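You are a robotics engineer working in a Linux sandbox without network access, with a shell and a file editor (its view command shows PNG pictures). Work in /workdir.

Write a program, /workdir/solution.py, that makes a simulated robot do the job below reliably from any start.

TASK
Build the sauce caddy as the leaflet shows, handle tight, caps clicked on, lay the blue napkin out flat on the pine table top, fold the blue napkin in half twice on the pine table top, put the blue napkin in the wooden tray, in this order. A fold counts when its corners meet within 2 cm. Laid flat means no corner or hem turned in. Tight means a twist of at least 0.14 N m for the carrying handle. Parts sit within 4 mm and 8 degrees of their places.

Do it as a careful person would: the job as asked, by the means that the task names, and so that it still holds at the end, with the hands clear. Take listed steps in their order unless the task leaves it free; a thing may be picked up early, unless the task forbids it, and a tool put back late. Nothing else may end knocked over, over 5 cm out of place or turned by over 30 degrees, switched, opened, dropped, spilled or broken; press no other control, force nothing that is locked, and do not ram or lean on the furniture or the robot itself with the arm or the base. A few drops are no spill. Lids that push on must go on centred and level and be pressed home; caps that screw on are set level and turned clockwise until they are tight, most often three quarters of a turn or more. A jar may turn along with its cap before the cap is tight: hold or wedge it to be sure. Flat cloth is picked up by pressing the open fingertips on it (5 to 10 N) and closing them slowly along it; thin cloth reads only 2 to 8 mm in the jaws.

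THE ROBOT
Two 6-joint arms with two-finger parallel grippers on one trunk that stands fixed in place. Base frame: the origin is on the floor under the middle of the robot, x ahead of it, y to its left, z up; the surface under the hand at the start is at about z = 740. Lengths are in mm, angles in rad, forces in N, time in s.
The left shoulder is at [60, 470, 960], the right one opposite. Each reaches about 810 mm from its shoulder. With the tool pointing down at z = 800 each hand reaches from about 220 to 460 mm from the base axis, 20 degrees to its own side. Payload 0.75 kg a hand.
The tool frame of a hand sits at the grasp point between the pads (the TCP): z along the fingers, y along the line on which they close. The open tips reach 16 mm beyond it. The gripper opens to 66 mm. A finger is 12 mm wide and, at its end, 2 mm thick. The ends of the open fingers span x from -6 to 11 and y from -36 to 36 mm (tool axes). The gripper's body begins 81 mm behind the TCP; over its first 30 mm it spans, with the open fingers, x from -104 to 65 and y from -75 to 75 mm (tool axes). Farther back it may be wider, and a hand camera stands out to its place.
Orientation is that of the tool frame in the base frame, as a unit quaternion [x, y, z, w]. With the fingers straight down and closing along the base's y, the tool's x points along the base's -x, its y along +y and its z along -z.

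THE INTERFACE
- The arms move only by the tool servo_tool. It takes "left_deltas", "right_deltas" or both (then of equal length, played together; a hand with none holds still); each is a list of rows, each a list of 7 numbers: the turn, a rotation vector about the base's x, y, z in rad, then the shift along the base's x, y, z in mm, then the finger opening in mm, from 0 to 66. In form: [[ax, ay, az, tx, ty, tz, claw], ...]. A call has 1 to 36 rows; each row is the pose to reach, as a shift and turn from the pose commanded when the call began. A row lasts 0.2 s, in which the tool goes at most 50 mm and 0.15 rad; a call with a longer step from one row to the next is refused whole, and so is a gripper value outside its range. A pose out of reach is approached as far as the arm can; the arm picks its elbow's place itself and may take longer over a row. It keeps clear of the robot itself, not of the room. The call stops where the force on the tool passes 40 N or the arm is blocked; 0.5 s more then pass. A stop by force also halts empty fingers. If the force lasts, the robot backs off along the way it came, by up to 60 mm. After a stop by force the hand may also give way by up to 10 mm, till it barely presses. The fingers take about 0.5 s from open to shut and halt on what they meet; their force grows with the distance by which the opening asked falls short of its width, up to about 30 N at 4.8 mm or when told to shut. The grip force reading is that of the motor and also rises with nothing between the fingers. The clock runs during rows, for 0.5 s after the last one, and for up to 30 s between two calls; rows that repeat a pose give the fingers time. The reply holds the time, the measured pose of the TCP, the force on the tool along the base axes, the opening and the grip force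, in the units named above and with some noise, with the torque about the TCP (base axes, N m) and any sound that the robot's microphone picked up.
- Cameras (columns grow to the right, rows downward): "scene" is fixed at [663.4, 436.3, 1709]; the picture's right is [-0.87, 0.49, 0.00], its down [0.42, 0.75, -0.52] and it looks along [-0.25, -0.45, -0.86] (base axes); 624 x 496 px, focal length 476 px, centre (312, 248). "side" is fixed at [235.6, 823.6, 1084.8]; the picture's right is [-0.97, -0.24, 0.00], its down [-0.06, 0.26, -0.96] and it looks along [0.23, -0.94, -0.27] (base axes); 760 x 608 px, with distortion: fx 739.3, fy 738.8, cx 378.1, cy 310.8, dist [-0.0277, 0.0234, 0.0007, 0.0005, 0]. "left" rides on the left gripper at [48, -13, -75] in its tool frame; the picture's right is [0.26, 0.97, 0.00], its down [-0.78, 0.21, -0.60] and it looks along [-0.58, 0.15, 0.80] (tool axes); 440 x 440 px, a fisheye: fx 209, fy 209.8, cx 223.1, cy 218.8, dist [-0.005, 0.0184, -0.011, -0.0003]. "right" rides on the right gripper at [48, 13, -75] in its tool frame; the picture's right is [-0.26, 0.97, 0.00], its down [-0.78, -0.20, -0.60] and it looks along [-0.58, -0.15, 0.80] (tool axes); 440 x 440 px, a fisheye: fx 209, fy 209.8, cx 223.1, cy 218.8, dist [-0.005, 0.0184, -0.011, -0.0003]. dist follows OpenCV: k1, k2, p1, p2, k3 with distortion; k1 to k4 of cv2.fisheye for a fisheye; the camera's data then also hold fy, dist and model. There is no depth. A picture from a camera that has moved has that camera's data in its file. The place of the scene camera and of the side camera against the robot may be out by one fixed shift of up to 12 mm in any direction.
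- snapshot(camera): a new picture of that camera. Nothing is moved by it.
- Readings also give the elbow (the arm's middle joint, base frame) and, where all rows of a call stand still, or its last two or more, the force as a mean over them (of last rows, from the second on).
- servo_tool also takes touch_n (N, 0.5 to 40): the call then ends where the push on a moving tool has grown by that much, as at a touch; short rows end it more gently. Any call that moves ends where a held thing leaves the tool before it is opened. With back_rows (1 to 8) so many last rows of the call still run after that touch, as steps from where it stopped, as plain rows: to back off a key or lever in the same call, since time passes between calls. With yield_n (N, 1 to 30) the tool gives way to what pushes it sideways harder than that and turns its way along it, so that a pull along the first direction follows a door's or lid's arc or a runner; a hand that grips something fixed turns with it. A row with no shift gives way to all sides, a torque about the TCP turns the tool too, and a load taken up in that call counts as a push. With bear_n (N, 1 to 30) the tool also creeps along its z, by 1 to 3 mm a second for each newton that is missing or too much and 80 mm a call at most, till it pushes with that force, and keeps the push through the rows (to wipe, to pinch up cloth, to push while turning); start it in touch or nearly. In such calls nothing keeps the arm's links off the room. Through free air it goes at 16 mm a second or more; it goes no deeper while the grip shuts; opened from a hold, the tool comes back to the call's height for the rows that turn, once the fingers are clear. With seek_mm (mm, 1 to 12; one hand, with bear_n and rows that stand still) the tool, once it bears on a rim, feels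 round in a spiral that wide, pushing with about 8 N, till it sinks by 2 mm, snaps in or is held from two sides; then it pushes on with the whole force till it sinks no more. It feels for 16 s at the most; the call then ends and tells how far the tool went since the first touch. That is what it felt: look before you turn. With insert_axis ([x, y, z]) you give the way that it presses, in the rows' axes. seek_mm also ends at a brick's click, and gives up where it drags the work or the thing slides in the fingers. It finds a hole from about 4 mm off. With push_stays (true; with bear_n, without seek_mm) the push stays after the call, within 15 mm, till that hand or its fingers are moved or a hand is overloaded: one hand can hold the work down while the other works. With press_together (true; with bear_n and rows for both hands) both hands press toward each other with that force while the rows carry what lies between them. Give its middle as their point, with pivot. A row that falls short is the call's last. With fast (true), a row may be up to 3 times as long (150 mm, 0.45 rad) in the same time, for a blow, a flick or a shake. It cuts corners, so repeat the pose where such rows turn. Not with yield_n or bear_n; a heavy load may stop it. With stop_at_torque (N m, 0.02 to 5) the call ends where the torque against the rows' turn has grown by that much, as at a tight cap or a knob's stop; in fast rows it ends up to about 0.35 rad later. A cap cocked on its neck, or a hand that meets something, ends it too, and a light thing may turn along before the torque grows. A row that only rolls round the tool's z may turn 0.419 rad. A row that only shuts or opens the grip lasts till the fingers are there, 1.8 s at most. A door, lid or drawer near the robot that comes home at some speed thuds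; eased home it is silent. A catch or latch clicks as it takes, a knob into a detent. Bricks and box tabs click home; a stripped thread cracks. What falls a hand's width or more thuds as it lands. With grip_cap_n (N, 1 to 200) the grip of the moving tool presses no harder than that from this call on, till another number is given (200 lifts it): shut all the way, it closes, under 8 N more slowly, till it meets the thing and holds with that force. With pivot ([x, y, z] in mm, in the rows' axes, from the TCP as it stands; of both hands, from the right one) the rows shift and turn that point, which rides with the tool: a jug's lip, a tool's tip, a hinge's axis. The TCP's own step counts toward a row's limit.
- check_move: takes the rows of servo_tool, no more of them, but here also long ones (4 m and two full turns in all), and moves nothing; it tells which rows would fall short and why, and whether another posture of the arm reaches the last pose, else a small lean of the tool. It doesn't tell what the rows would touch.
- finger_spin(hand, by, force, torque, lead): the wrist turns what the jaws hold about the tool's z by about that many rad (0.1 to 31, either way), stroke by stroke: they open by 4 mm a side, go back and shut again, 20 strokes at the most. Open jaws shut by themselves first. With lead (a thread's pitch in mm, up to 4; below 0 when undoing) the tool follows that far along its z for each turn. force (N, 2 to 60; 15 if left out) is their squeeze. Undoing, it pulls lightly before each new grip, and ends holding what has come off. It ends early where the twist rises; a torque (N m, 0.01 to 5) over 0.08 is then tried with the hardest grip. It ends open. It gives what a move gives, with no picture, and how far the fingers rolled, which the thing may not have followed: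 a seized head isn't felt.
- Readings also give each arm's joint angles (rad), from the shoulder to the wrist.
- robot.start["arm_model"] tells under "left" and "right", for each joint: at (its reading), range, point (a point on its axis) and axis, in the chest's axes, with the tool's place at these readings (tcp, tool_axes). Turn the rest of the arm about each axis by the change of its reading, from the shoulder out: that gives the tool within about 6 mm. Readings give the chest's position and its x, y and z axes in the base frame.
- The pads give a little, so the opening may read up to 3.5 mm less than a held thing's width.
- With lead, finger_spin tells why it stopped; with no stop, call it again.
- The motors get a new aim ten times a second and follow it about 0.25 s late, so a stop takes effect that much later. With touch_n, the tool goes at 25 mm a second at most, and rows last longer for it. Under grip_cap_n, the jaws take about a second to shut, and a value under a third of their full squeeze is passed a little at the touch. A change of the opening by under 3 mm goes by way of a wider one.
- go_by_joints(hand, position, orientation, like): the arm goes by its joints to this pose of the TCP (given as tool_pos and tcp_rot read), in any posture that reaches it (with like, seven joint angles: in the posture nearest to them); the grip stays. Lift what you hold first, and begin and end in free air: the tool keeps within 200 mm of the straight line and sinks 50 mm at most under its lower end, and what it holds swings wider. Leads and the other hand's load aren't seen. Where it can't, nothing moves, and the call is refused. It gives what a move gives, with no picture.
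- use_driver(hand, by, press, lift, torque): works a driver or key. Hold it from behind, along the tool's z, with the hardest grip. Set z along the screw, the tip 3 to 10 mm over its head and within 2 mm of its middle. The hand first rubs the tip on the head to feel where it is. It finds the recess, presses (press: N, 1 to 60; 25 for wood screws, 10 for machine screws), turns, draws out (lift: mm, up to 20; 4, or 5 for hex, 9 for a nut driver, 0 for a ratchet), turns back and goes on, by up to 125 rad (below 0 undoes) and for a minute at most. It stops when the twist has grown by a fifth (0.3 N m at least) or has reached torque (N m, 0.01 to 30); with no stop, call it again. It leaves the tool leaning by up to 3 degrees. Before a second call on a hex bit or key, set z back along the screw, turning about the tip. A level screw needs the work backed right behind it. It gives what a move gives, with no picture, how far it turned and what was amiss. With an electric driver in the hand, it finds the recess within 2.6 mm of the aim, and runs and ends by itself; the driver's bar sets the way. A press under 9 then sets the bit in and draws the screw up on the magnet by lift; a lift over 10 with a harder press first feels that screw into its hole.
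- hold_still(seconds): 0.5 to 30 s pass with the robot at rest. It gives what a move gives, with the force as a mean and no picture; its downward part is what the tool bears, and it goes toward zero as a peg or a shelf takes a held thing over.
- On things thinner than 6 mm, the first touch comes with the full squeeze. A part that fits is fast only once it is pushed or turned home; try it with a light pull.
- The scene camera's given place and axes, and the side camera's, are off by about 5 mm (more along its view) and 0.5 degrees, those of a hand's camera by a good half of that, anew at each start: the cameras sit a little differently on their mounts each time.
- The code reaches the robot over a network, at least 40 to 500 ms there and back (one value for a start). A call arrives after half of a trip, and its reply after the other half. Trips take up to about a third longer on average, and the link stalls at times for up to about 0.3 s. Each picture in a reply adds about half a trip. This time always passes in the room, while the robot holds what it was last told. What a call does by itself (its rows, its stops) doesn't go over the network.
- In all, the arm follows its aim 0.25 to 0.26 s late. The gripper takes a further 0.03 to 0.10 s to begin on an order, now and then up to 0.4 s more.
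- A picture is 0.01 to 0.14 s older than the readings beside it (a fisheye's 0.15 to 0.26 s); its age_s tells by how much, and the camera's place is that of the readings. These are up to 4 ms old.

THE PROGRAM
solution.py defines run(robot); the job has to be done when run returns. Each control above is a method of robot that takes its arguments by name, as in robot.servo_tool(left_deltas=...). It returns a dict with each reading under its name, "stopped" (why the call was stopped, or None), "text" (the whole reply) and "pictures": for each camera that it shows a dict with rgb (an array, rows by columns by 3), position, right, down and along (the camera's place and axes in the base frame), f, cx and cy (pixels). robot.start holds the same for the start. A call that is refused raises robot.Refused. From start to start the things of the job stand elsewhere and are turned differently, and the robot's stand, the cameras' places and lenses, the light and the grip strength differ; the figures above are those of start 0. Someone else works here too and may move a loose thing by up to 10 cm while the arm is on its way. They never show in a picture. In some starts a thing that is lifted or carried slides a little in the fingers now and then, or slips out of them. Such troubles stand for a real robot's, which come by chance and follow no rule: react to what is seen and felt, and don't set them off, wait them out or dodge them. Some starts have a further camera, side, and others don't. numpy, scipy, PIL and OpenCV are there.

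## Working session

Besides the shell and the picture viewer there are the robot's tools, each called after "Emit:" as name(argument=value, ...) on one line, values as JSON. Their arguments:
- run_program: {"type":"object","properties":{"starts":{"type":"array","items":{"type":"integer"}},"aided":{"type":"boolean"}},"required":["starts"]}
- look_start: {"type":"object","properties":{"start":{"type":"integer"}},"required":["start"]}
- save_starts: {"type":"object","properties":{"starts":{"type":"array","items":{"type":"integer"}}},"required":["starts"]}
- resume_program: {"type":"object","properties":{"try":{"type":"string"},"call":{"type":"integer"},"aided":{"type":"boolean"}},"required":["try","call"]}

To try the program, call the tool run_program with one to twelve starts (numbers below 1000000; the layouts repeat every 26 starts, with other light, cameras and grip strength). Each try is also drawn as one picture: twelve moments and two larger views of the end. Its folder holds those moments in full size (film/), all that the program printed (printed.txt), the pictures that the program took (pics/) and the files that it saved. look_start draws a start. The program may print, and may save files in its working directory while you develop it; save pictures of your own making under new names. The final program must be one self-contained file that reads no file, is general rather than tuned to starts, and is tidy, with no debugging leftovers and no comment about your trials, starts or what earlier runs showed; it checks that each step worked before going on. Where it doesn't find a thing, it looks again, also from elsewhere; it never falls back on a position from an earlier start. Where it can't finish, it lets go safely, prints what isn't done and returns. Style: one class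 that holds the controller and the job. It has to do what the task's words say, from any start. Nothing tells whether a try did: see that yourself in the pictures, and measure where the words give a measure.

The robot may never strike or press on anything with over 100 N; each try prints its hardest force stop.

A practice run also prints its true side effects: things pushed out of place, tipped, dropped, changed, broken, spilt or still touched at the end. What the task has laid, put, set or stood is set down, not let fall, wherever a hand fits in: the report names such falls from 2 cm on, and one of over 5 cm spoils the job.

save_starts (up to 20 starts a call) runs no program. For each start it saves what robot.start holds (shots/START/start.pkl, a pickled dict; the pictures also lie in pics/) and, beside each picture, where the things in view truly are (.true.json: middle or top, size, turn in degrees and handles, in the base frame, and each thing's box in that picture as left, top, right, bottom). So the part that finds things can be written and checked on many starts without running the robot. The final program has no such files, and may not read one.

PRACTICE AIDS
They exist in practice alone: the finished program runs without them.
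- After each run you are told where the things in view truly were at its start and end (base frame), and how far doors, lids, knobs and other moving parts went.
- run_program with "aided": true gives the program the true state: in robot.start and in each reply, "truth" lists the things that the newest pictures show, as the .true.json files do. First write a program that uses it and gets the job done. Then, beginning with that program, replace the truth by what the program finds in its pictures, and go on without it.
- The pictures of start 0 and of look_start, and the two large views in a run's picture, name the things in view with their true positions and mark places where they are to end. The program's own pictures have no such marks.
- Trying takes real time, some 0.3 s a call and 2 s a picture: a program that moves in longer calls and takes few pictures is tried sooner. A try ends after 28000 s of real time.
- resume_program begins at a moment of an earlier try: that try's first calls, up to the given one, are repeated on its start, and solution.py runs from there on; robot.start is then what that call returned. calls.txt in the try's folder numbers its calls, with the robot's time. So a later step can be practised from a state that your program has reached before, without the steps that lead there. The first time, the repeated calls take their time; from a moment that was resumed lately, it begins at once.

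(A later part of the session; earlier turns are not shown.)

```bash
cd /workdir/dev; python3 ov.py 97 | cut -c1-420
```

```text
57:  built@606 20% T 33% S 54% S 99% h 97% h 97%
     across@826#372 e8 [6.8 0.03]
     along@922#421 e8 ly0.00 e145 [6.7 0.31] mend e145 [7.2 0.42] mend e142 [7.2 0.43] e142 
   shake T 37% S 96% h 96% h 97%
     across@1359#626 e2 [5.6 0.03]
     along@1444#669 e2 ly0.10 e10 [6.1 0.12]
     into_tray@1567#730 e10 [5.1 0] end@1632 real 2265
58:  SLIP SLIP end@806 real 673
59:  SLIP SLIP built@659 19% T 42% 42% S 78% S 99% h 97% h 99%
     across@882#419 e13 [10.1 0.05]
     along@961#460 e12 ly0.00 e12 [10.9 0.15]
     into_tray@1073#521 e18 [13.3 0] end@1132 real 1429
63:  built@569 21% T 38% S 51% S 48% T 40% S 88% h 88% h 92% S 97% h 97% h 97%
     across@1037#497 e14 [6.4 0.06]
     along@1117#541 e14 ly0.00 e15 [9.5 0.23] mend e16 [13.4 0.03]
     into_tray@1291#633 e19 [12.1 0] end@1348 real 1883
64:  built@548 19% T SLIP 26% S 68% S 65% S 96% h 98% h 98%
     across@884#425 e6 [6.4 0.04]
     along@966#467 e5 ly0.00 e12 [6.5 0.13]
     into_tray@1078#525 e14 [12.9 0] end@1141 real 1742
65:  built@577 18% T 33% S 77% S 96% h 97% h 97%
     across@810#367 e7 [5.7 0.02]
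     along@894#408 e7 ly0.94 ly0.00 e19 [7.2 0.08]
     into_tray@1045#486 e26 [23.6 0] end@1104 real 1440
66:  built@636 19% T 34% S 59% S 96% h 94% h 95%
     across@908#367 e8 [19.9 0.5] mend e8 [15.5 0.42] mend e11 [11.9 0.19] e11 S 51% S 54% S 97% h 97% h 98%
     across@1374#557 SLIP e18 [11.5 0.47] mend e19 [10.1 0.29] mend e20 [9.8 0.22] end@1613 real 2112
68:  built@624 20% T 37% 37% S 52% S 52% T 47% SLIP S 53% S SLIP 98% h 98% h 98% S 89% h 89% h 88% S 98% h 98% h 99%
     across@1321#576 e68 [17.6 0.24] mend e25 [16.0 0.55] mend e28 [14.7 0.58] end@1522 real 2044
69:  built@558 20% T 46% S 73% S 97% h 98% h 98%
     across@779#390 e8 [5.0 0.03]
     along@854#434 e8 ly0.00 e8 [8.1 0.16] mend e7 [7.3 0.04]
     into_tray@1018#523 e5 [6.3 0] end@1072 real 1385
72:  built@657 15% T 16% 17% T 19% T 19% T 23% T 34% S 42% T 37% T 29% S 59% S 55% h 55% h 55% h 55% S 55% h 55% h 55% S 17% T 36% S 36% S 36% S end@1739 real 2688
73:  built@648 21% T 44% S 78% SLIP S 94% h 94% h 95% S 99% h 99% h 99%
     across@1020#448 SLIP e11 [7.2 0.03]
     along@1122#500 e7 ly0.10 e15 [5.7 0.08]
     into_tray@1246#558 e18 [10.7 0] end@1307 real 1689
78:  built@554 22% T 41% S 94% h 96% h 98%
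     across@733#366 e9 [6.3 0.03]
     along@809#409 e9 ly0.19 e14 [18.5 0.06] mend e17 [23.0 0.06] mend e17 [24.7 0.06] e17 
   shake T 33% SLIP S 43% S 83% S 95% h 94% h 97%
     across@1353#667 e37 [21.8 0.4] mend e44 [21.5 0.46] mend e24 [5.6 0.06]
     along@1515#758 e24 ly0.49 ly0.53 ly0.56 ly0.43 e234 [42.4 0.3] end@1686 real 2494
```

```bash
cd /workdir; ls; ls src; wc -l src/*; cp -r src dev/src_bak24; cat runs/097_start58/log.txt | head -150
```

```text
dev
pics
runs
shots
solution.py
src
start0
v
10_geometry.py
20_vision.py
25_cloth.py
30_room.py
50_motion.py
60_seeing.py
70_planning.py
80_caddy.py
85_napkin.py
99_run.py
   200 src/10_geometry.py
   391 src/20_vision.py
   211 src/25_cloth.py
    85 src/30_room.py
   155 src/50_motion.py
   287 src/60_seeing.py
   144 src/70_planning.py
   362 src/80_caddy.py
   662 src/85_napkin.py
     3 src/99_run.py
  2500 total
27 t42 > fit (handle,screw_on)
27 t42 > route (handle)
27 t42 = route (right,0.70,[329.0, 24.3, 740.0]) gaps 39.6 40.1
27 t42 > pick (right,handle,0.70)
30 t72   measure handle [ 674.6 -157.9  740. ] d [-0.2 -0.3  0. ] axis [0. 0.] share 0.89 [T [676.0, -158.0] z[740.0, 882.0] tilt 0 yaw -141.0]
31 t75   settle 1 [ 0.9 -2.5  0.6] [-0.  -0.4  0.2]
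32 t75   measure handle [ 674.6 -157.5  740. ] d [0.  0.4 0. ] axis [0. 0.] share 0.81 [T [676.0, -158.0] z[740.0, 882.0] tilt 0 yaw -141.0]
34 t78   settle 2 [ 0.2  1.1 -1.6] [-0.3  0.1  0.2]
37 t82   measure handle [ 670.2 -160.1  783.8] d [ 0.4 -0.9 -0.7] axis [0.8 1. ] share 0.71 [T [673.0, -159.0] z[784.0, 926.0] tilt 1 yaw -140.0]
37 t82 = pick True gaps 39.6 28.4
37 t82 > set_down (right,[329.0, 24.3, 740.0])
39 t88   measure handle [337.4  24.7 783.2] d [ 6.  -0.8  0.7] axis [-4.2 -0.1] share 0.60 [T [332.0, 24.0] z[780.0, 922.0] tilt 2 yaw -166.0]
40 t90   settle 1 [-0.2 -0.1 -2.3] [ 0.   0.  -0.2]
40 t90 > lower (right,[329.0, 24.3, 740.0])
42 t93 = lower 2.91 gaps 39.6 28.4
44 t97 > route (handle)
44 t97 = route (left,0.00,None) gaps 39.6 50.3
44 t97 > pick (left,handle,0.00)
47 t110   measure handle [330.6  24.6 740. ] d [1.5 0.3 0. ] axis [ 0. -0.] share 0.82 [T [332.0, 23.0] z[740.0, 882.0] tilt 0 yaw -166.0]
48 t112   settle 1 [ 0.7 -1.5  1.2] [-0.3 -0.3 -0.2]
49 t112   measure handle [330.7  24.  740. ] d [ 0.1 -0.6  0. ] axis [ 0. -0.] share 0.88 [T [332.0, 23.0] z[740.0, 882.0] tilt 0 yaw -166.0]
50 t114   settle 1 [ 0.3  0.  -1.1] [-0.2  0.2  0.1]
53 t117   measure handle [328.7  27.7 789.7] d [-0.5 -1.   2.3] axis [ 0.7 -0.4] share 0.88 [T [331.0, 25.0] z[787.0, 930.0] tilt 1 yaw -166.0]
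53 t117 = pick True gaps 28.7 50.3
55 t120   measure handle [332.  147.4 813.8] d [ 1.  -0.9  1.1] axis [-1.   0.6] share 0.78 [T [332.0, 147.0] z[812.0, 954.0] tilt 1 yaw -158.0]
55 t120   measure caddy [330.  148.8 740. ] d [0.5 0.8 0. ] axis [-0.  0.] share 0.97 [T [332.0, 147.0] z[740.0, 780.0] tilt 0 yaw 0.0]
56 t122   settle 1 [ 0.1 -0.   1.3] [-0.2 -0.1  0.1]
57 t122   measure handle [330.9 148.7 793.6] d [ 0.1 -0.1  0.3] axis [-0.3  0.3] share 0.80 [T [331.0, 148.0] z[792.0, 935.0] tilt 0 yaw -158.0]
57 t122   measure caddy [330.1 148.8 740. ] d [0.1 0.1 0. ] axis [-0.  0.] share 0.96 [T [332.0, 147.0] z[740.0, 780.0] tilt 0 yaw 0.0]
58 t124   settle 1 [-0.3  0.6 -0.7] [-0. -0.  0.]
58 t124 > lower (left,[330.1, 148.8, 771.0])
60 t127 = lower 1.60 gaps 28.7 50.3
61 t129   press (14, 6) {} moved [ 0.3 -0.3 -0.3] F [-2.9, 2.9, 15.7] gap 28.7 load-seat [ 1.  -2.7  4.3]
63 t137   press (1, 6) {} moved [-1.3  1.7 -0.3] F [-1.0, 0.3, -1.0] gap 28.5 load-seat [-1.9 -1.   3.3]
65 t139   measure caddy [330.  149.7 740. ] d [-0.1  0.9  0. ] axis [-0.  0.] share 0.81 [T [331.0, 148.0] z[740.0, 780.0] tilt 0 yaw 1.0]
68 t154   settle 1 [-0.6  0.6 -1.9] [ 0.5  0.1 -0.1]
70 t158   press (14, 6) {} moved [ 0.5 -0.3 -0.4] F [-2.8, 4.2, 14.0] gap 27.4 load-seat 
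73 t173   press (1, 6) {} moved [-0.3 -0.4 -0. ] F [-1.6, 2.1, 0.7] gap 27.0 load-seat 
75 t175   measure caddy [331.2 148.6 740. ] d [ 1.2 -1.1  0. ] axis [-0.  0.] share 0.82 [T [332.0, 147.0] z[740.0, 780.0] tilt 0 yaw 0.0]
78 t190   settle 1 [-0.8  0.6 -0.2] [0.1 0.1 0.4]
80 t194   press (14, 6) {} moved [ 0.7 -0.9 -0.5] F [-6.0, 6.2, 15.6] gap 28.6 load-seat 
83 t209   press (1, 6) {} moved [-0.6  0.4  0.1] F [-2.1, 0.9, 1.0] gap 28.7 load-seat 
85 t211   measure caddy [333.  147.4 740. ] d [ 1.8 -1.2  0. ] axis [-0.  0.] share 0.81 [T [334.0, 146.0] z[740.0, 780.0] tilt 0 yaw 1.0]
88 t226   settle 1 [-0.8  1.1 -0.8] [0.  0.2 0.1]
90 t230   press (14, 6) {} moved [ 1.2 -1.5 -0.5] F [-4.4, 6.1, 15.9] gap 28.4 load-seat 
93 t245   press (1, 6) {} moved [-0.8  1.1  0.2] F [-1.3, 1.0, 0.3] gap 28.4 load-seat 
95 t247   measure caddy [334.1 146.3 740. ] d [ 1.1 -1.1  0. ] axis [-0.  0.] share 0.81 [T [335.0, 145.0] z[740.0, 780.0] tilt 0 yaw 1.0]
98 t262   settle 1 [-0.5  0.3 -0.3] [-0.1  0.   0. ]
100 t265   press (14, 6) {} moved [ 1.1 -1.4 -0.5] F [-5.5, 6.8, 16.7] gap 28.4 load-seat 
101 t273   < servo_tool {'bear_n': 14, 'stop_at_torque': 0.24} STOP ['stopped in row 30 (left hand): the torque grew by the amount asked']
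104 t279   press (1, 6) {} moved [-1.6  0.8  0. ] F [-2.5, 1.0, 1.4] gap 26.5 load-seat 
105 t280 > seated (left,handle)
108 t284   measure caddy [334.3 145.9 740. ] d [ 0.1 -0.4  0. ] axis [-0.  0.] share 0.83 [T [336.0, 144.0] z[740.0, 780.0] tilt 0 yaw 0.0]
108 t284   measure handle [334.5 145.8 768.1] d [ 0.3 -0.1  0.1] axis [-0.3 -0. ] share 0.54 [T [336.0, 144.0] z[768.0, 910.0] tilt 0 yaw -158.0]
108 t284 = seated True gaps 65.7 50.3
108 t284 > make_room ()
110 t287   measure caddy [334.2 145.8 740. ] d [-0.1 -0.1  0. ] axis [-0.  0.] share 0.84 [T [336.0, 144.0] z[740.0, 780.0] tilt 0 yaw 0.0]
111 t289   settle 1 [ 0.6  0.8 -0.3] [0.2 0.  0.3]
112 t291   settle 1 [-0.2  1.6  0.2] [ 0.2  0.  -0. ]
118 t306   settle 1 [-1.3 -0.3  0.7] [-0.2 -0.2  0.1]
118 t306 > lower (left,[489.0, 499.3, 740.0])
119 t308 = lower 0.44 gaps 28.8 50.3
122 t312   measure caddy [491.6 498.5 740. ] d [ 1.1 -1.2  0. ] axis [0. 0.] share 0.82 [T [494.0, 497.0] z[740.0, 780.0] tilt 0 yaw 0.0]
122 t312 > fit (salt,put_in_well)
122 t312 > route (salt)
122 t312 = route (right,0.00,[329.0, -25.7, 740.0]) gaps 48.6 50.3
122 t312 > pick (right,salt,0.00)
125 t322   measure salt [ 456.5 -159.4  740. ] d [0.1 0.9 0. ] axis [0. 0.] share 0.88 [T [458.0, -160.0] z[740.0, 816.0] tilt 0 yaw 164.0]
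126 t324   settle 1 [-0.8 -2.  -0.1] [ 0.  -0.1 -0. ]
127 t324   measure salt [ 455.5 -159.6  740. ] d [-1.  -0.2  0. ] axis [-0.  0.] share 0.91 [T [458.0, -160.0] z[740.0, 816.0] tilt 0 yaw 164.0]
128 t326   settle 1 [-0.5  1.  -0.1] [ 0.1 -0.   0.4]
131 t330   measure salt [ 453.  -160.9  791.1] d [ 0.4 -1.1  2.2] axis [0.5 1.7] share 0.71 [T [455.0, -160.0] z[789.0, 866.0] tilt 1 yaw 164.0]
131 t330 = pick True gaps 48.6 43.9
131 t330 > set_down (right,[329.0, -25.7, 740.0])
133 t334   measure salt [327.8 -24.4 775.9] d [0.1 0.1 0.4] axis [-0.4 -0.8] share 0.82 [T [330.0, -26.0] z[772.0, 849.0] tilt 1 yaw -175.0]
134 t336   settle 1 [0.4 0.3 0. ] [ 0.1 -0.1 -0.1]
134 t336 > lower (right,[329.0, -25.7, 740.0])
136 t339 = lower 2.53 gaps 48.6 43.9
138 t343 > route (salt)
138 t343 = route (left,0.45,None) gaps 48.6 66.0
138 t343 > pick (left,salt,0.45)
141 t355   measure salt [330.1 -25.1 740. ] d [1.1 0.6 0. ] axis [-0. -0.] share 0.91 [T [331.0, -26.0] z[740.0, 816.0] tilt 0 yaw -176.0]
142 t357   settle 1 [-0.2  0.2  0.8] [-0.1  0.2 -0.2]
143 t357   measure salt [330.6 -25.4 740. ] d [ 0.5 -0.3  0. ] axis [-0.  0.] share 0.84 [T [331.0, -26.0] z[740.0, 816.0] tilt 0 yaw -176.0]
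144 t359   settle 1 [-1.2  0.6 -0.7] [-0.1 -0.1 -0.3]
147 t363   measure salt [330.  -23.2 790.5] d [-0.5  1.2  1.3] axis [ 0.5 -1.7] share 0.90 [T [332.0, -26.0] z[789.0, 866.0] tilt 1 yaw -175.0]
147 t363 = pick True gaps 44.2 66.0
150 t373   measure salt [530.3 461.6 803.2] d [ 0.5 -0.2  0. ] axis [-0.6 -0.7] share 0.93 [T [531.0, 460.0] z[802.0, 880.0] tilt 2 yaw -23.0]
150 t373   measure caddy [492.6 497.  740. ] d [ 1.  -1.5 -0. ] axis [0. 0.] share 0.78 [T [494.0, 497.0] z[740.0, 780.0] tilt 0 yaw 0.0]
151 t376   settle 1 [-0.3 -1.3 -0.6] [0.  0.3 0.5]
152 t376   measure salt [528.4 459.5 779.1] d [ 0.1 -0.   0. ] axis [0.2 0.6] share 0.91 [T [530.0, 459.0] z[778.0, 856.0] tilt 1 yaw -22.0]
152 t376   measure caddy [492.7 497.2 740. ] d [0.1 0.2 0. ] axis [-0. -0.] share 0.81 [T [494.0, 497.0] z[740.0, 780.0] tilt 0 yaw 0.0]
156 t381   settle 4 [ 0.3 -0.2  0.4] [-0.2 -0.1  0.2]
156 t381 > lower (left,[528.8, 461.3, 748.0])
157 t384   < servo_tool {'touch_n': 9} STOP ["stopped in row 5 (left hand): the force on the tool changed by as much as was asked; the commanded pose now lies on the row's line, as far along as th"]
159 t387 = lower 1.16 gaps 44.1 66.0
159 t387 > seated (left,salt)
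162 t391   measure caddy [492.7 497.2 740. ] d [-0.1  0.   0. ] axis [-0. -0.] share 0.81 [T [494.0, 497.0] z[740.0, 780.0] tilt 0 yaw 0.0]
162 t391   measure salt [529.3 462.1 747.8] d [ 0.3  0.6 -0.2] axis [0.1 0.1] share 0.86 [T [531.0, 461.0] z[748.0, 824.0] tilt 0 yaw -22.0]
162 t391 = seated True gaps 65.8 66.0
162 t391 > fit (green bottle,put_in_well)
162 t391 > route (green bottle)
162 t391 = route (left,0.70,None) gaps 65.8 66.0
162 t391 > pick (left,green bottle,0.70)
164 t398   measure green bottle [743.8 417.4 740. ] d [-1.  -0.4 -0. ] axis [0. 0.] share 0.75 [T [746.0, 416.0] z[740.0, 835.0] tilt 0 yaw 117.0]
165 t400   settle 1 [-0.3 -0.1 -0.2] [ 0.1  0.1 -0. ]
166 t400   measure green bottle [743.8 417.5 740. ] d [-0.   0.1 -0. ] axis [0. 0.] share 0.76 [T [746.0, 416.0] z[740.0, 835.0] tilt 0 yaw 117.0]
167 t402   settle 1 [ 0.4  0.  -1. ] [0.1 0.4 0.5]
169 t407   < servo_tool {} STOP ['stopped in row 7 (left hand): the held thing left the tool']
172 t411 = pick False gaps 66.1 66.0
172 t411 > locate (green bottle)
175 t416 > look_at ([738.5, 419.8, 740.0],arr)
177 t420 = look_at (left) gaps 66.1 66.0
177 t420 > examine ((left),green bottle,130)
177 t420 = examine 0.94 gaps 66.1 66.0
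177 t420 > look_at ([739.2, 418.8, 797.6],arr)
179 t423 = look_at (left) gaps 66.1 66.0
179 t423 > examine ((left,left),green bottle,60)
179 t423 = examine 0.91 gaps 66.1 66.0
179 t423 > route (green bottle)
179 t423 = route (left,0.70,None) gaps 66.1 66.0
179 t423 > pick (left,green bottle,0.70)
181 t426   measure green bottle [738.5 419.1 740. ] d [-0.6  0.3 -0. ] axis [-0.  0.] share 0.73 [T [742.0, 418.0] z[740.0, 835.0] tilt 0 yaw 123.0]
182 t428   settle 1 [-0.4  0.5  1.7] [ 0.1 -0.4 -0.1]
183 t428   measure green bottle [739.4 418.6 740. ] d [ 0.9 -0.4 -0. ] axis [ 0. -0.] share 0.81 [T [742.0, 418.0] z[740.0, 835.0] tilt 0 yaw 123.0]
185 t432   settle 2 [ 0.5 -0.2 -0.3] [-0.  -0.  -0.1]
188 t436   measure green bottle [736.1 419.3 783.8] d [-0.3  0.5  0.9] axis [ 1.4 -0.4] share 0.71 [T [739.0, 418.0] z[783.0, 879.0] tilt 1 yaw 123.0]
188 t436 = pick True gaps 23.1 66.0
190 t442   measure green bottle [456.7 461.3 804.3] d [-0.3 -0.5  0.3] axis [ 0.1 -0.5] share 0.83 [T [458.0, 460.0] z[804.0, 900.0] tilt 1 yaw -174.0]
190 t442   measure caddy [491.9 497.4 740. ] d [-0.7  0.2  0. ] axis [-0. -0.] share 0.73 [T [494.0, 497.0] z[740.0, 780.0] tilt 0 yaw 0.0]
191 t444   settle 1 [ 0.6  0.  -0.8] [-0.   0.2 -0.2]
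192 t444   measure green bottle [455.4 459.4 774.6] d [-0.6 -1.7 -3.8] axis [0.7 1.1] share 0.79 [T [458.0, 460.0] z[772.0, 868.0] tilt 0 yaw -177.0]
192 t444   measure caddy [491.9 497.4 740. ] d [-0.1 -0.  -0. ] axis [-0.  0.] share 0.71 [T [494.0, 497.0] z[740.0, 780.0] tilt 0 yaw 0.0]
193 t446   settle 1 [0.6 0.2 0. ] [-0.3 -0.  -0. ]
193 t446 > lower (left,[456.0, 461.3, 748.0])
195 t450 = lower 2.56 gaps 23.0 66.0
195 t450 > seated (left,green bottle)
198 t454   measure caddy [492.2 497.8 740. ] d [0.4 0.4 0. ] axis [-0.  0.] share 0.81 [T [494.0, 497.0] z[740.0, 780.0] tilt 0 yaw 0.0]
198 t454   measure green bottle [456.7 461.8 748. ] d [0.3 0.2 0. ] axis [-0.1  0.2] share 0.84 [T [458.0, 462.0] z[748.0, 843.0] tilt 0 yaw -177.0]
198 t454 = seated True gaps 46.8 66.0
198 t454 > fit (yellow bottle,put_in_well)
198 t454 > route (yellow bottle)
198 t454 = route (left,0.15,None) gaps 46.8 66.0
198 t454 > pick (left,yellow bottle,0.15)
200 t460   measure yellow bottle [371.7 290.8 740. ] d [1.2 0.  0. ] axis [-0.  0.] share 0.91 [T [372.0, 290.0] z[740.0, 835.0] tilt 0 yaw 173.0]
201 t462   settle 1 [-1.   1.   0.2] [ 0.3 -0.3  0.3]
202 t462   measure yellow bottle [370.6 291.  740. ] d [-1.1  0.2  0. ] axis [-0.  0.] share 0.84 [T [372.0, 290.0] z[740.0, 835.0] tilt 0 yaw 173.0]
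204 t465   settle 2 [ 0.6 -0.3  2.4] [-0.3 -0.2 -0.2]
207 t469   measure yellow bottle [368.6 293.2 793.4] d [-0.1 -0.5  0.6] axis [0.5 0.1] share 0.90 [T [371.0, 292.0] z[793.0, 888.0] tilt 1 yaw 173.0]
207 t469 = pick True gaps 23.0 66.0
```

```bash
cd /workdir; cat src/85_napkin.py
```

```text
    # ------------------------------------------------------------ handling cloth

    def fingertips(self, hand):
        pos, rot = self.tool(hand)
        return pos + rot @ FINGERTIP

    def upright(self, hand):
        """The tool's rotation, were it to point straight down."""
        rot = self.tool(hand)[1]
        return turn(unit(np.cross(UP, rot[:, 2])) * np.arccos(min(-rot[2, 2], 1))) @ rot

    def leaning(self, hand, point, rot):
        """The tool's pose with its fingertips at a point, leaning out as far as reach demands."""
        spare = .3 * ramp(point[2] - TABLE, 130, 250)
        for lean in np.arange(0, 1.65, .04):
            pose = compose((point, leant(hand, point, rot, lean)), (-FINGERTIP, np.eye(3)))
            q = self.joints_for(hand, pose)
            if q[1] < JOINT_HIGH[1] - .01 and q[2] > JOINT_LOW[2] + .15 + spare * ramp(q[4], .3, .8):
                break
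        return pose

    def lead(self, ways, speed=.6, rest=1, **options):
        """Leads fingertips along ways of (point, rotation); tells whether all got there with cloth."""
        tracks = {}
        for hand, way in ways.items():
            start = (self.fingertips(hand), self.tool(hand)[1])
            tracks[hand] = self.line(hand, [self.leaning(hand, *pose) for a, b in zip([start, *way], way)
                                            for pose in between(a, b, 3)], calm=True)
        if self.apart(tracks) > min(-8, self.apart({hand: track[:1] for hand, track in tracks.items()}) - 10):
            self.follow(tracks, speed, rest, **options)
        return self.holds(ways) and all(norm(self.fingertips(hand) - way[-1][0]) < 35
                                        for hand, way in ways.items())

    def lift(self, hands, height, speed=.6):
        return self.lead({hand: [(self.fingertips(hand) + UP * height, self.tool(hand)[1])]
                          for hand in hands}, speed)

    def holds(self, hands, thickness=.5):
        return all(self.gap(hand) > thickness and self.arms[hand].gap == 0 for hand in hands)

    def look_past_arms(self, name):
        """A view in which the arms and the caddy are masked."""
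        view = self.isolate(self.look(name), self.things['table'])
        for hand in set(HANDS) - {name}:
            centres, radii = self.arm_spheres(hand, [self.joints(hand)])
            sizes = (radii + 12) * view.focal[0] / norm(centres[0] - view.pos)
            for pixel, size in zip(np.clip(project(view, centres[0]), -2000, 2000), sizes):
                for mask in (view.free, view.real):
                    cv2.circle(mask, pixel.astype(int).tolist(), int(size) + 1, 0, -1)
        return view

    def view_napkin(self):
        """The napkin's outline, as the fixed camera and both hands see it from above."""
        for _ in range(4):
            poses, near = {}, self.napkin
            for hand in HANDS:
                place = np.array([np.clip(near[0], 340, 400), near[1] + 230 * SIDE[hand], TABLE + 240])
                poses[hand] = self.leaning(hand, place, pointing(-1.4 * SIDE[hand], .55))
                self.arms[hand].gap = OPEN
            self.swing_to(poses, rest=2)
            views = [self.look_past_arms(name) for name in ('scene', *HANDS)]
            outline = cloth_outline(views, at_height(near, TABLE + 2), 300, 450, 2)
            self.recheck(views, self.things['tray'])
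            self.draw('view', views, outline)
            if outline is None:
                views = self.overview() + self.sweep()
                outline = cloth_outline(views, self.things['table'].pos + UP * 2, 350, 700, 5)
            if outline is not None:
                self.napkin, self.rumples = outline.mean(0), rumples(views[-2:], quadrangle(outline))
                if norm(self.napkin - near) < 130 and len(views) == 3:
                    return outline
        raise RuntimeError('the napkin is not to be found')

    def pinch_options(self, hand, spot, turning):
        """Costs and poses for setting the fingertips on a spot and turning afterward, the best first."""
        if distance_to(self.things['tray'], spot.pos) < spot.width / 2 + 12:
            return []
        poses, penalties = [], []
        for step, tilt in product(range(24), (0, .15, .3, .5, .7, .9, -.15, -.3, -.5, -.7, -.9)):
            heading = bearing(spot.across) + np.pi / 2 + step * np.pi / 12
            pos, rot = pinch_pose(spot.pos, pointing(heading, tilt))
            poses.append((pos, rot))
            q = self.joints_for(hand, (pos, rot))
            penalties.append(spot.strict * abs(wrap(step * np.pi / 12, np.pi)) + spot.upright * abs(tilt)
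                             + 5 * ramp(abs(q[5]), 1.6, 2.6) + 3 * ramp(q[1], 1.16, 1.2)
                             + 9 * ramp(abs(wrap(heading + turning + spot.spin + .8 * SIDE[hand])), 2, 2.5))
        cost = self.awkwardness(hand, poses, OPEN, HOVER) + penalties
        return [(cost[i], poses[i]) for i in np.argsort(cost)[:25] if np.isfinite(cost[i])]

    def pinch_poses(self, spots):
        """The cost of getting at these spots, one for each hand named, and the poses for it."""
        best, turning = (np.inf, None), 0.
        if len(spots) == 2 and spots['left'].width > 1:
            turning = np.pi / 2 - bearing(spots['left'].pos - spots['right'].pos)
        for choice in product(*[self.pinch_options(hand, spot, turning) for hand, spot in spots.items()]):
            cost, poses = sum(c[0] for c in choice), dict(zip(spots, (c[1] for c in choice)))
            if cost < best[0]:
                room = self.apart({hand: [self.joints_for(hand, pose)] for hand, pose in poses.items()})
                cost += 3 * np.exp(-room / 25) if room > 20 else np.inf
            if cost < best[0]:
                best = (cost, poses)
        return best

    def share_out(self, *spots):
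        """The cost of getting at one spot or two, and which hand is to take which."""
        choices = [dict(zip(hands, spots)) for hands in permutations(HANDS)]
        costs = [self.pinch_poses(choice)[0] for choice in choices]
        return min(costs), choices[np.argmin(costs)]

    def hover(self, spots):
        """Brings the hands to just above their spots; tells whether they can get there."""
        _, poses = self.pinch_poses(spots)
        if poses is None:
            return False
        for hand in set(HANDS) - set(spots):
            self.park(hand)
        for hand, spot in spots.items():
            self.arms[hand].gap = spot.width
            spot.rot = turn(np.cross(spot.across, UP) * spot.dip) @ poses[hand][1]
        self.swing_to({hand: self.overhead(hand, pose, TABLE + 130) for hand, pose in poses.items()})
        self.follow({hand: self.line(hand, [raised(pose, 45)]) for hand, pose in poses.items()}, .6, rest=2)
        return all(norm(self.tool(hand)[0] - raised(pose, 45)[0]) < 25 for hand, pose in poses.items())

    def aim(self, spots):
        """Corrects the spots by what each hand sees from just above; tells whether the cloth is there."""
        for hand, spot in spots.items():
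            middle = at_height(spot.tip + spot.inward * 15, TABLE + 3)
            outline = cloth_outline([self.look_past_arms(hand)], middle, 36, 36, 1)
            if outline is None:
                return False
            depths = outline @ spot.inward
            cap = outline[depths < depths.min() + 14].mean(0)
            shift = at_height(cap - spot.inward * (cap @ spot.inward - depths.min() + 1) - spot.tip, 0)
            self.say('AIM', hand, shift.round(1), round(shift @ spot.inward, 1), 'dip', round(spot.rot[2, 1] * np.sign(spot.rot[:, 1] @ spot.across), 2), spot.width, spot.depth)
            if norm(shift) > 30:
                return False
            spot.pos, spot.tip = spot.pos + shift, spot.tip + shift
        return True

    def touch_down(self, spots, force):
        for hand, spot in spots.items():
            self.settle(hand, raised(pinch_pose(spot.pos, spot.rot), 8), 2.)
        self.stay(spots, 6, **bearing_down(force))

    def pinch(self, spots):
        """Presses the fingertips on the cloth, level, shuts them along it and lifts a little."""
        pressing = bearing_down(max(spot.force for spot in spots.values()))
        self.touch_down(spots, pressing['bear_n'])
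        for _ in range(2):
            closing = {hand: self.tool(hand)[1][:, 1] for hand in spots}
            self.send({hand: [(np.zeros(3), turn(np.cross(UP, y) * (y[2] - spots[hand].rot[2, 1])))] * 3
                       for hand, y in closing.items()}, **pressing)
        self.say('LANDED', {hand: [*(self.fingertips(hand) - spot.pos).round(1).tolist(), round(float(dip_of(spot, self.tool(hand)[1])), 3)] for hand, spot in spots.items()})
        for hand, spot in spots.items():
            spot.pin = self.fingertips(hand) + spot.across * spot.width / 2
        self.slide_fingers(spots, 0., {hand: np.r_[np.cross(spot.across, UP) * spot.roll, spot.anchor / 2]
                                       for hand, spot in spots.items()}, **pressing)
        self.say('SHUT', {hand: [*(self.fingertips(hand) - spot.pos).round(1).tolist(), round(float(dip_of(spot, self.tool(hand)[1])), 3)] for hand, spot in spots.items()})
        if spots[[*spots][0]].layers > 1: self.hang('shut')
        return self.lift(spots, 22, .3)

    def take(self, spots):
        """Pinches the cloth up; a hand that misses it tries again, wider and at another slant."""
        if not self.hover(spots):
            return False
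        missing = spots
        for slant in (.02, -.04, .03, 0):
            if not self.aim(missing):
                return False
            self.pinch(missing)
            self.say('NIP', [(spot.roll, spot.width, self.holds([hand])) for hand, spot in missing.items()])
            for hand, spot in missing.items():
                if spot.layers > 1 and self.holds([hand]) and self.layer_left_lying(hand, spot):
                    self.lift([hand], -25, .3)
                    self.uncurl({hand: -spot.inward * 30}, 9)
            missing = {hand: spot for hand, spot in missing.items() if not self.holds([hand], 1.)}
            if not missing:
                return True
            for hand, spot in missing.items():
                self.arms[hand].gap = spot.width = min(spot.width + 7, OPEN)
                spot.pos, spot.roll = spot.pos + spot.anchor * 3, .007 - spot.roll if spot.width < 46 else .0015
                spot.rot = turn(np.cross(spot.across, UP) * slant * 37 / spot.width) @ spot.rot
            self.lead({hand: [(at_height(spot.pos, TABLE + 45), spot.rot)] for hand, spot in missing.items()}, rest=3)
        return False

    def release(self, hands, drifts=None):
        self.slide_fingers(hands, 30., drifts)
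        self.lift(hands, 100, .4)

    def give_up_hold(self):
        """Lowers whatever cloth a hand still holds onto the table, and lets go of it."""
        holding = [hand for hand in HANDS if self.holds([hand])]
        if len(holding) == 1 and self.fingertips(*holding)[2] > TABLE + 90:
            self.arms[OTHER[holding[0]]].gap = OPEN
            self.park(OTHER[holding[0]])
            self.trail(*holding)
        if holding:
            self.lead({hand: [(at_height(self.fingertips(hand), TABLE + 15), self.tool(hand)[1])]
                       for hand in holding})
            self.slide_fingers(holding, 40.)
        for hand in HANDS:
            if self.fingertips(hand)[2] < TABLE + 80:
                self.lift([hand], 100)

    # ------------------------------------------------------------ laying the napkin flat

    def choose_bench(self):
        """The middle of a free patch of table, within reach of both hands, to spread the napkin on."""
        table, tray, leaflet = (self.things[name] for name in ('table', 'tray', 'leaflet'))
        places = grid((420, 0, TABLE), 30, 300, 5)
        patches = places[:, None] + grid(np.zeros(3), NAPKIN / 2, NAPKIN / 2, 30)
        room = np.minimum(room_among([table, leaflet], patches) - 20, room_among([leaflet, tray], patches) - 35)
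        wish = (415, min(0, table.pos[1] + 130), TABLE)
        return places[(norm(places - wish) - 10 * np.minimum(room.min(1), 0)).argmin()]

    def shift_tray(self):
        """Slides the tray off to the right, under the fingertips, to clear the middle of the table."""
        tray = self.things['tray']
        spots, place = {'right': press_spot(tray.pos)}, np.array([430, -400, tray.pos[2]])
        if self.hover(spots):
            self.touch_down(spots, 6)
            self.lead({'right': [(self.fingertips('right') + place - tray.pos, self.tool('right')[1])]},
                      .4, **bearing_down(6))
            self.lift(spots, 80)
            tray.pos = place
            self.find_tray()

    def trail(self, hand):
        """Lets the cloth hang from one hand, and draws it out along the table."""
        def way(*stations):
            return {hand: [(np.array([390, first + (last - first) * share, TABLE + z]), pointing(-1.3 * SIDE[hand]))
                           for share, z in stations]}

        first = np.clip(self.bench[1] + (-170 if hand == 'left' else 230), -200, 200)
        last = np.clip(first + 410 * SIDE[hand], self.bench[1] - 140, self.things['caddy'].pos[1] - 210)
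        return (self.lift([hand], 150, 1.) and self.lead(way((0, 400)), 1., rest=4)
                and self.lead(way((.4, 290), (.88, 65))) and self.lead(way((.95, 30), (1, 10))))

    def hang_out(self, place):
        """Raises the cloth with both hands and brings them side by side, leaning apart as need be."""
        chord = self.fingertips('left') - self.fingertips('right')
        start = (self.fingertips('right') + chord / 2, rot_z(bearing(chord) - np.pi / 2))
        end, ways = (place + UP * 335, np.eye(3)), {}
        for lean in (.2, .4, .6, .8):
            holds = {hand: (np.array([0, SIDE[hand] * norm(chord) / 2, 0]),
                            rot_x(-lean * SIDE[hand]) @ start[1].T @ self.upright(hand)) for hand in HANDS}
            if self.apart({hand: [self.joints_for(hand, self.leaning(hand, *compose(raised(end, -300), hold)))]
                           for hand, hold in holds.items()}) > 25:
                break
        for hand, hold in holds.items():
            now = compose(invert(start), (self.fingertips(hand), self.tool(hand)[1]))
            ways[hand] = list(map(compose, between(start, end, 4), between(now, hold, 4)))
        return self.lead(ways) and {hand: hold[1] for hand, hold in holds.items()}

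    def span(self):
        return norm(self.fingertips('left') - self.fingertips('right'))

    def tauten(self, force=3):
        """Draws the hands apart until the cloth between them is taut."""
        for hand in HANDS * 2:
            before = self.span()
            self.stay([hand], 14, bear_n=force, insert_axis=[0, SIDE[hand], 0])
            if self.span() < before + 12 or not self.holds(HANDS):
                break
        self.hang('taut')

    def spread(self, sense):
< truncated lines 269-373 >
...h(outline)
                self.say('FLAW', unevenness(outline), sides_of(quadrangle(outline)).round(), chamfers(outline).round())
                if unevenness(outline) < tolerance and abs(self.napkin[0] - self.bench[0]) < 30:
                    return outline
                turn_over, tolerance = chamfers(outline).max() > 17, min(tolerance + 1.5, 17)
            stuck = self.crease < np.inf and share < min(.5, 1.05 * before)
            if stuck or not self.take_by_hem(outline, .3 if before else 1.5, turn_over):
                self.take_by_tip(outline)
            self.give_up_hold()
            before = share
        raise RuntimeError('the napkin would not lie flat')

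    # ------------------------------------------------------------ folding and putting away

    def fold(self, corners):
        """Takes the far corners up, turns them over and lays them on the near ones."""
        def ways(*stations):
            ends = {hand: inside(targets[hand], *inset) for hand, inset in insets.items()}
            if doubled:
                ends['right'] = ends['left'] + unit(targets['right'].pos - targets['left'].pos) * span
            return {hand: [pose_at(hand, ends[hand] - starts[hand], *station) for station in stations]
                    for hand in HANDS}

        def pose_at(hand, chord, share, rise):
            point = starts[hand] + chord * share + UP * max(rise * norm(chord) / 2, P['drop'])
            spot, waits = spots[hand], doubled and hand == 'left'
            outward = np.interp(share, (0, .1, .55, .7), (0, .75, .75, 0)) * (not doubled)
            rot = pointing(heading_of(spot.rot) + spot.spin * ramp(share - .4 * waits, 0, .4) * (1 - .4 * outward))
            back = np.interp(share, (0, .5, .7, .9),
                             (np.arccos(-spot.rot[2, 2]), *((.78, .8) if doubled else (.15, .48)), leans[hand]))
            return point, leant(hand, point, rot_x(-outward * SIDE[hand]) @ rot, back)

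        moving = {hand: corner_of(corners, FAR, LEFT * SIDE[hand]) for hand in HANDS}
        targets = {hand: corner_of(corners, -FAR, LEFT * SIDE[hand]) for hand in HANDS}
        doubled = sides_of(corners).min() < 200
        spots = {hand: fold_spot(corner, 31) for hand, corner in moving.items()}
        if doubled:
            spots['left'], spots['right'].upright = layers_spot(moving['left']), .5
        if not self.take(spots):
            return False
        self.hang('held')
        self.say('TILT', [spot.rot[2, 0].round(2) for spot in spots.values()])
        starts = {hand: at_height(self.fingertips(hand), TABLE) for hand in HANDS}
        span = norm(starts['left'] - starts['right'])
        insets = {hand: abs((spot.pin - spot.tip) @ moving[hand].rot)[:2] + P['slack2' if doubled else 'slack']
                  for hand, spot in spots.items()}
        leans = dict.fromkeys(HANDS, 0.)
        for stations in (((.07, .42), (.27, .78), (.5, .93)), ((.6, .92), (.7, .85))):
            if not self.lead(ways(*stations), .4, rest=2) and not (doubled and self.holds(['left'])):
                return False
            self.hang('up')
        self.say('MISS', [self.joints(hand)[3:].round(2) for hand in HANDS])
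        self.measure_corners(targets.values())
        leans = {hand: self.room_to_lean(hand, *way[0]) for hand, way in ways((1, 0)).items()}
        self.say('INSETS', [inset.round() for inset in insets.values()], 'LEANS', np.round([*leans.values()], 2))
        self.lead(ways((.8, .72), (.88, .56), (.95, .34), (1, 0)), .3, rest=2)
        for _ in range(3):
            high = [hand for hand in HANDS if self.fingertips(hand)[2] > TABLE + P['drop'] + 9]
            leans.update({hand: leans[hand] - .12 for hand in high})
            self.lead(ways((1, 0)), .3)
            if not high:
                break
        else:
            return False
        self.say('MISS', [(self.fingertips(hand) - way[0][0]).round(1) for hand, way in ways((1, 0)).items()], [self.joints(hand)[3:].round(2) for hand in HANDS])
        self.hang('down')
        self.slip_out()
        self.hang('wiped')
        self.stroke_corners(targets, doubled)
        self.hang('off')
        self.napkin, self.crease = corners.mean(0) - FAR * HALVED / 2, corners[:, 0].mean()
        return True

    def room_to_lean(self, hand, point, rot):
        """How far the tool can lean back toward its shoulder, with its fingertips at a point."""
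        for lean in np.arange(P['lean'], 0, -.04):
            pose = self.leaning(hand, point - FAR * 14, leant(hand, point, rot, lean))
            if self.clearance(hand, [self.joints_for(hand, pose)], 20.)[0] > 2:
                break
        return lean

    def slip_out(self):
        """Raises the upper fingers off the cloth, and draws the lower ones out from under it."""
        def way(hand):
            points = self.fingertips(hand) + np.array([(-4, 55, 0), (0, 85, 30), (25, 120, 100)]) * (1, SIDE[hand], 1)
            lean = np.arccos(-self.tool(hand)[1][2, 2])
            return [(point, leant(hand, point, self.upright(hand), lean * share))
                    for point, share in zip(points, (1, 1, 0))]

        upward = {hand: self.tool(hand)[1][:, 1] * np.sign(self.tool(hand)[1][2, 1]) for hand in HANDS}
        self.slide_fingers(HANDS, 34., {hand: np.r_[0, 0, 0, -.35 * y] for hand, y in upward.items()})
        self.hang('open')
        self.lead({hand: way(hand) for hand in HANDS}, .3)

    def layer_left_lying(self, hand, spot):
        """Tells whether cloth shows beside the outer finger, where the corners lay that it has swept up."""
        self.lift([hand], 22, .4)
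        pos, rot = self.tool(hand)
        patch = grid((10, -12 * np.sign(rot[:, 1] @ spot.inward), 16), 1.5, 7, .5) @ rot.T + pos
        share = cloth_at([self.look_past_arms(hand)], patch).mean()
        self.say('LYING', share)
        self.hang('lying')
        return share > .2

    def stroke_out(self, spots):
        """Strokes the cloth at the spots, with both hands at once where they have room."""
        places = [spot.pos for spot in spots.values()]
        together = norm(places[0] - places[-1]) > 180
        for group in [spots] if together else [{hand: spot} for hand, spot in spots.items()]:
            if self.stroke(group):
                self.lift(group, 80)

    def mend(self, corners):
        """Strokes the upper layer of a fold out toward the near hem, and into its corners."""
        near = {hand: corner_of(corners, -FAR, LEFT * SIDE[hand]) for hand in HANDS}
        self.stroke_out({hand: hem_spot(near[hand]) for hand in HANDS[::-1]})
        self.hang('brushed')
        self.stroke_corners(near, sides_of(corners).max() < 200)
        self.hang('mended')

    def stroke_corners(self, corners, doubled):
        """Strokes out the corners of a fold that have loose tips."""
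        if doubled:
            self.stroke_out({'left': stroke_spot(corners['left'], 52, -.07)})
        else:
            self.stroke_out({hand: stroke_spot(corner, 52, -.04) for hand, corner in corners.items()})

    def uncurl(self, tips, height):
        """Lets go of corners that were turned over, and brushes their curled tips out along these vectors."""
        self.slide_fingers(tips, 40.)
        self.hang('open')
        self.lead({hand: [(at_height(self.fingertips(hand) + unit(tip) * way, TABLE + height), self.tool(hand)[1])
                          for way in (8, norm(tip) + P['beyond'])] for hand, tip in tips.items()}, .25)
        self.hang('wiped')
        self.lift(tips, 100, .4)

    def fold_across(self, corners):
        return self.fold(corners)

    def measure_corners(self, corners):
        """Fits corners of the cloth to what the cameras see."""
        views = [self.look_past_arms(name) for name in ('scene', *HANDS)]
        for corner in corners:
            self.measure(views, corner, [0, 0, .06, 25, 25, 0], reaches=(40, 25, 14, 8, 5))

    def fold_along(self, corners):
        if np.ptp(corners[:, 1]) > np.ptp(corners[:, 0]):
            self.swivel(corners)
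            corners = quadrangle(self.view_napkin())
        return self.fold(corners)

    def swivel(self, corners):
        """Slides the napkin round by a quarter turn under the fingertips."""
        spots = {hand: press_spot(inside(corner_of(corners, -FAR * SIDE[hand], LEFT * SIDE[hand]), 32, 32))
                 for hand in HANDS}
        if not self.hover(spots):
            return
        self.touch_down(spots, 3)
        start = (corners.mean(0), corner_of(corners, FAR, LEFT).rot)
        place = np.array([412, self.bench[1] + np.clip(70 - self.bench[1], -75, 130), TABLE + 2])
        way = between(start, (place, rot_z(-np.pi / 2)), 4)
        self.lead({hand: [compose(pose, compose(invert(start), (self.fingertips(hand), self.upright(hand))))
                          for pose in way] for hand in HANDS}, .4, **bearing_down(3))
        self.hang('swivelled')
        self.lift(HANDS, 80)
        self.napkin = place

    def draw_into_tray(self, corners):
        """Takes the folded napkin by its closed corner and draws it, low, over a corner of the tray."""
        hand, back = 'right', corner_of(corners, FAR, -LEFT)
        self.find_tray()
        tray, spot = self.things['tray'], fold_spot(back, P['bite3'])
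        entry = least_turned(tray.rot @ rot_z(np.pi / 4), rot_z(bearing(tray.pos - self.bench - FAR * 60)))[:, 0]
        spot.spin = wrap(bearing(entry) - bearing(-spot.inward))
        if not self.take({hand: spot}):
            return False
        self.hang('held')
        start, rim = at_height(self.fingertips(hand), TABLE), tray.pos - entry * 120
        curve = CubicHermiteSpline((0, 1), (start, rim), norm(rim - start) * np.array([-spot.inward, entry]))
        hold = rot_z(-bearing(-spot.inward)) @ self.upright(hand)
        way = [(curve(t) + UP * min(P['high'], 300 * t), rot_z(bearing(curve(t, 1))) @ hold) for t in np.linspace(0, 1, 9)[1:]]
        if not self.lead({hand: way}, .4):
            return False
        self.hang('rim')
        if not self.lead({hand: [(tray.pos + UP * (P['high'] + 10), way[-1][1])]}, .3):
            return False
        self.hang('mid')
        if not self.lead({hand: [(tray.pos + entry * x + UP * z, way[-1][1]) for x, z in ((50, 55), (72, 18))]}, .3):
            return False
        self.hang('down')
        self.release([hand], {hand: np.r_[0, 0, 0, -entry / 2]})
        self.hang('laid')
        self.napkin = tray.pos
        return True

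    def find_tray(self):
        """Measures the tray anew; gives the views of it."""
        tray = self.things['tray']
        for _ in range(3):
            if tray.pos is None:
                self.locate(tray)
            close = self.look_at(tray.pos, grid(tray.pos + UP * 270, 120, 120, 60))
            views = [self.look_past_arms('scene')] + close
            if self.recheck(views, tray):
                return views
            tray.pos = None
        raise RuntimeError('the tray is not to be found')

    def view_in_tray(self):
        """The napkin's outline if it lies wholly in the tray, else None."""
        view, tray = self.find_tray()[-1], self.things['tray']
        outline = cloth_outline([view], tray.pos + UP * 10, 250, 250, 2)
        self.draw('tray', [view], outline)
        if outline is None or abs((outline - tray.pos) @ tray.rot).max() > BOX['tray'][0] + 6:
            return None
        return outline

    def untidiness(self, outline, width, length):
        """How far the cloth that was just seen is from a smooth rectangle; under 1 it is neat."""
        self.say('UNTIDY', round(flaw(outline, width, length), 1), round(self.rumples, 2), sides_of(quadrangle(outline)).round())
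        return max(flaw(outline, width, length) / (16 if width == length else 12), self.rumples / .15)

    def put_napkin_away(self):
        """Goes from step to step as each is seen to have worked, and starts over if the napkin is upset."""
        self.heap = np.zeros((0, 3))
        while self.steps_done < len(STEPS):
            if self.reading['t'] > TIME_LIMIT - 250:
                raise RuntimeError('the napkin would not stay neatly folded')
            self.steps_done = 1
            outline = self.lay_flat()
            self.steps_done = 2
            self.fold_and_stow(outline)

    def fold_and_stow(self, outline):
        """Does the steps from the flat napkin on, for as long as it stays neat."""
        steps = [(self.fold_across, FLAT), (self.fold_along, HALVED), (self.draw_into_tray, HALVED)]
        size = (FLAT, FLAT)
        for _ in range(7):
            step, length = steps[self.steps_done - 2]
            self.say('STEP', step.__name__)
            folded = step(quadrangle(outline)) and step != self.draw_into_tray
            self.give_up_hold()
            stowed = self.view_in_tray() if step == self.draw_into_tray else None
            if stowed is not None:
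                self.say('UNTIDY', round(flaw(stowed, *size), 1), 0)
                self.steps_done += int(flaw(stowed, *size) < 32)
                return
            outline = self.view_napkin()
            size = (HALVED, length) if folded else size
            for _ in range(2 * folded):
                if self.untidiness(outline, *size) > 1 and flaw(outline, *size) < 30:
                    self.mend(quadrangle(outline))
                    outline = self.view_napkin()
            if self.untidiness(outline, *size) > (1.15 if folded else 1.8):
                return
            self.steps_done += folded

    # ------------------------------------------------------------ the job

    def free_hands(self):
        """Sets down whatever the hands hold, and takes them out of the way."""
        for hand, arm in self.arms.items():
            if arm.load is not None and arm.load.kind == 'caddy':
                self.lower(hand, at_height(arm.load.pos, TABLE))
                self.let_go(hand)
            elif arm.load is not None:
                spots = self.free_spots(arm.load)
                self.set_down(hand, spots[(norm(spots - arm.load.pos) + norm(spots - SHOULDER[hand]).clip(450)).argmin()])
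        self.give_up_hold()
        for hand in HANDS:
            self.park(hand)

    def attempt(self, step, *arguments):
        """Tells whether a step could be done; if not, says why and frees the hands."""
        try:
            step(*arguments)
            return True
        except (RuntimeError, self.robot.Refused) as trouble:
            print(f'Trouble: {trouble}.')
        if step != self.free_hands:
            self.attempt(self.free_hands)
        return False

    def run(self):
        if self.attempt(self.survey) and self.attempt(self.build_caddy):
            self.say('BUILT')
            self.steps_done = 1
            for step in (self.free_hands, self.put_napkin_away, self.free_hands):
                self.attempt(step)
        print('Not done: ' + '; '.join(STEPS[self.steps_done:]) if STEPS[self.steps_done:] else 'All done.')
```

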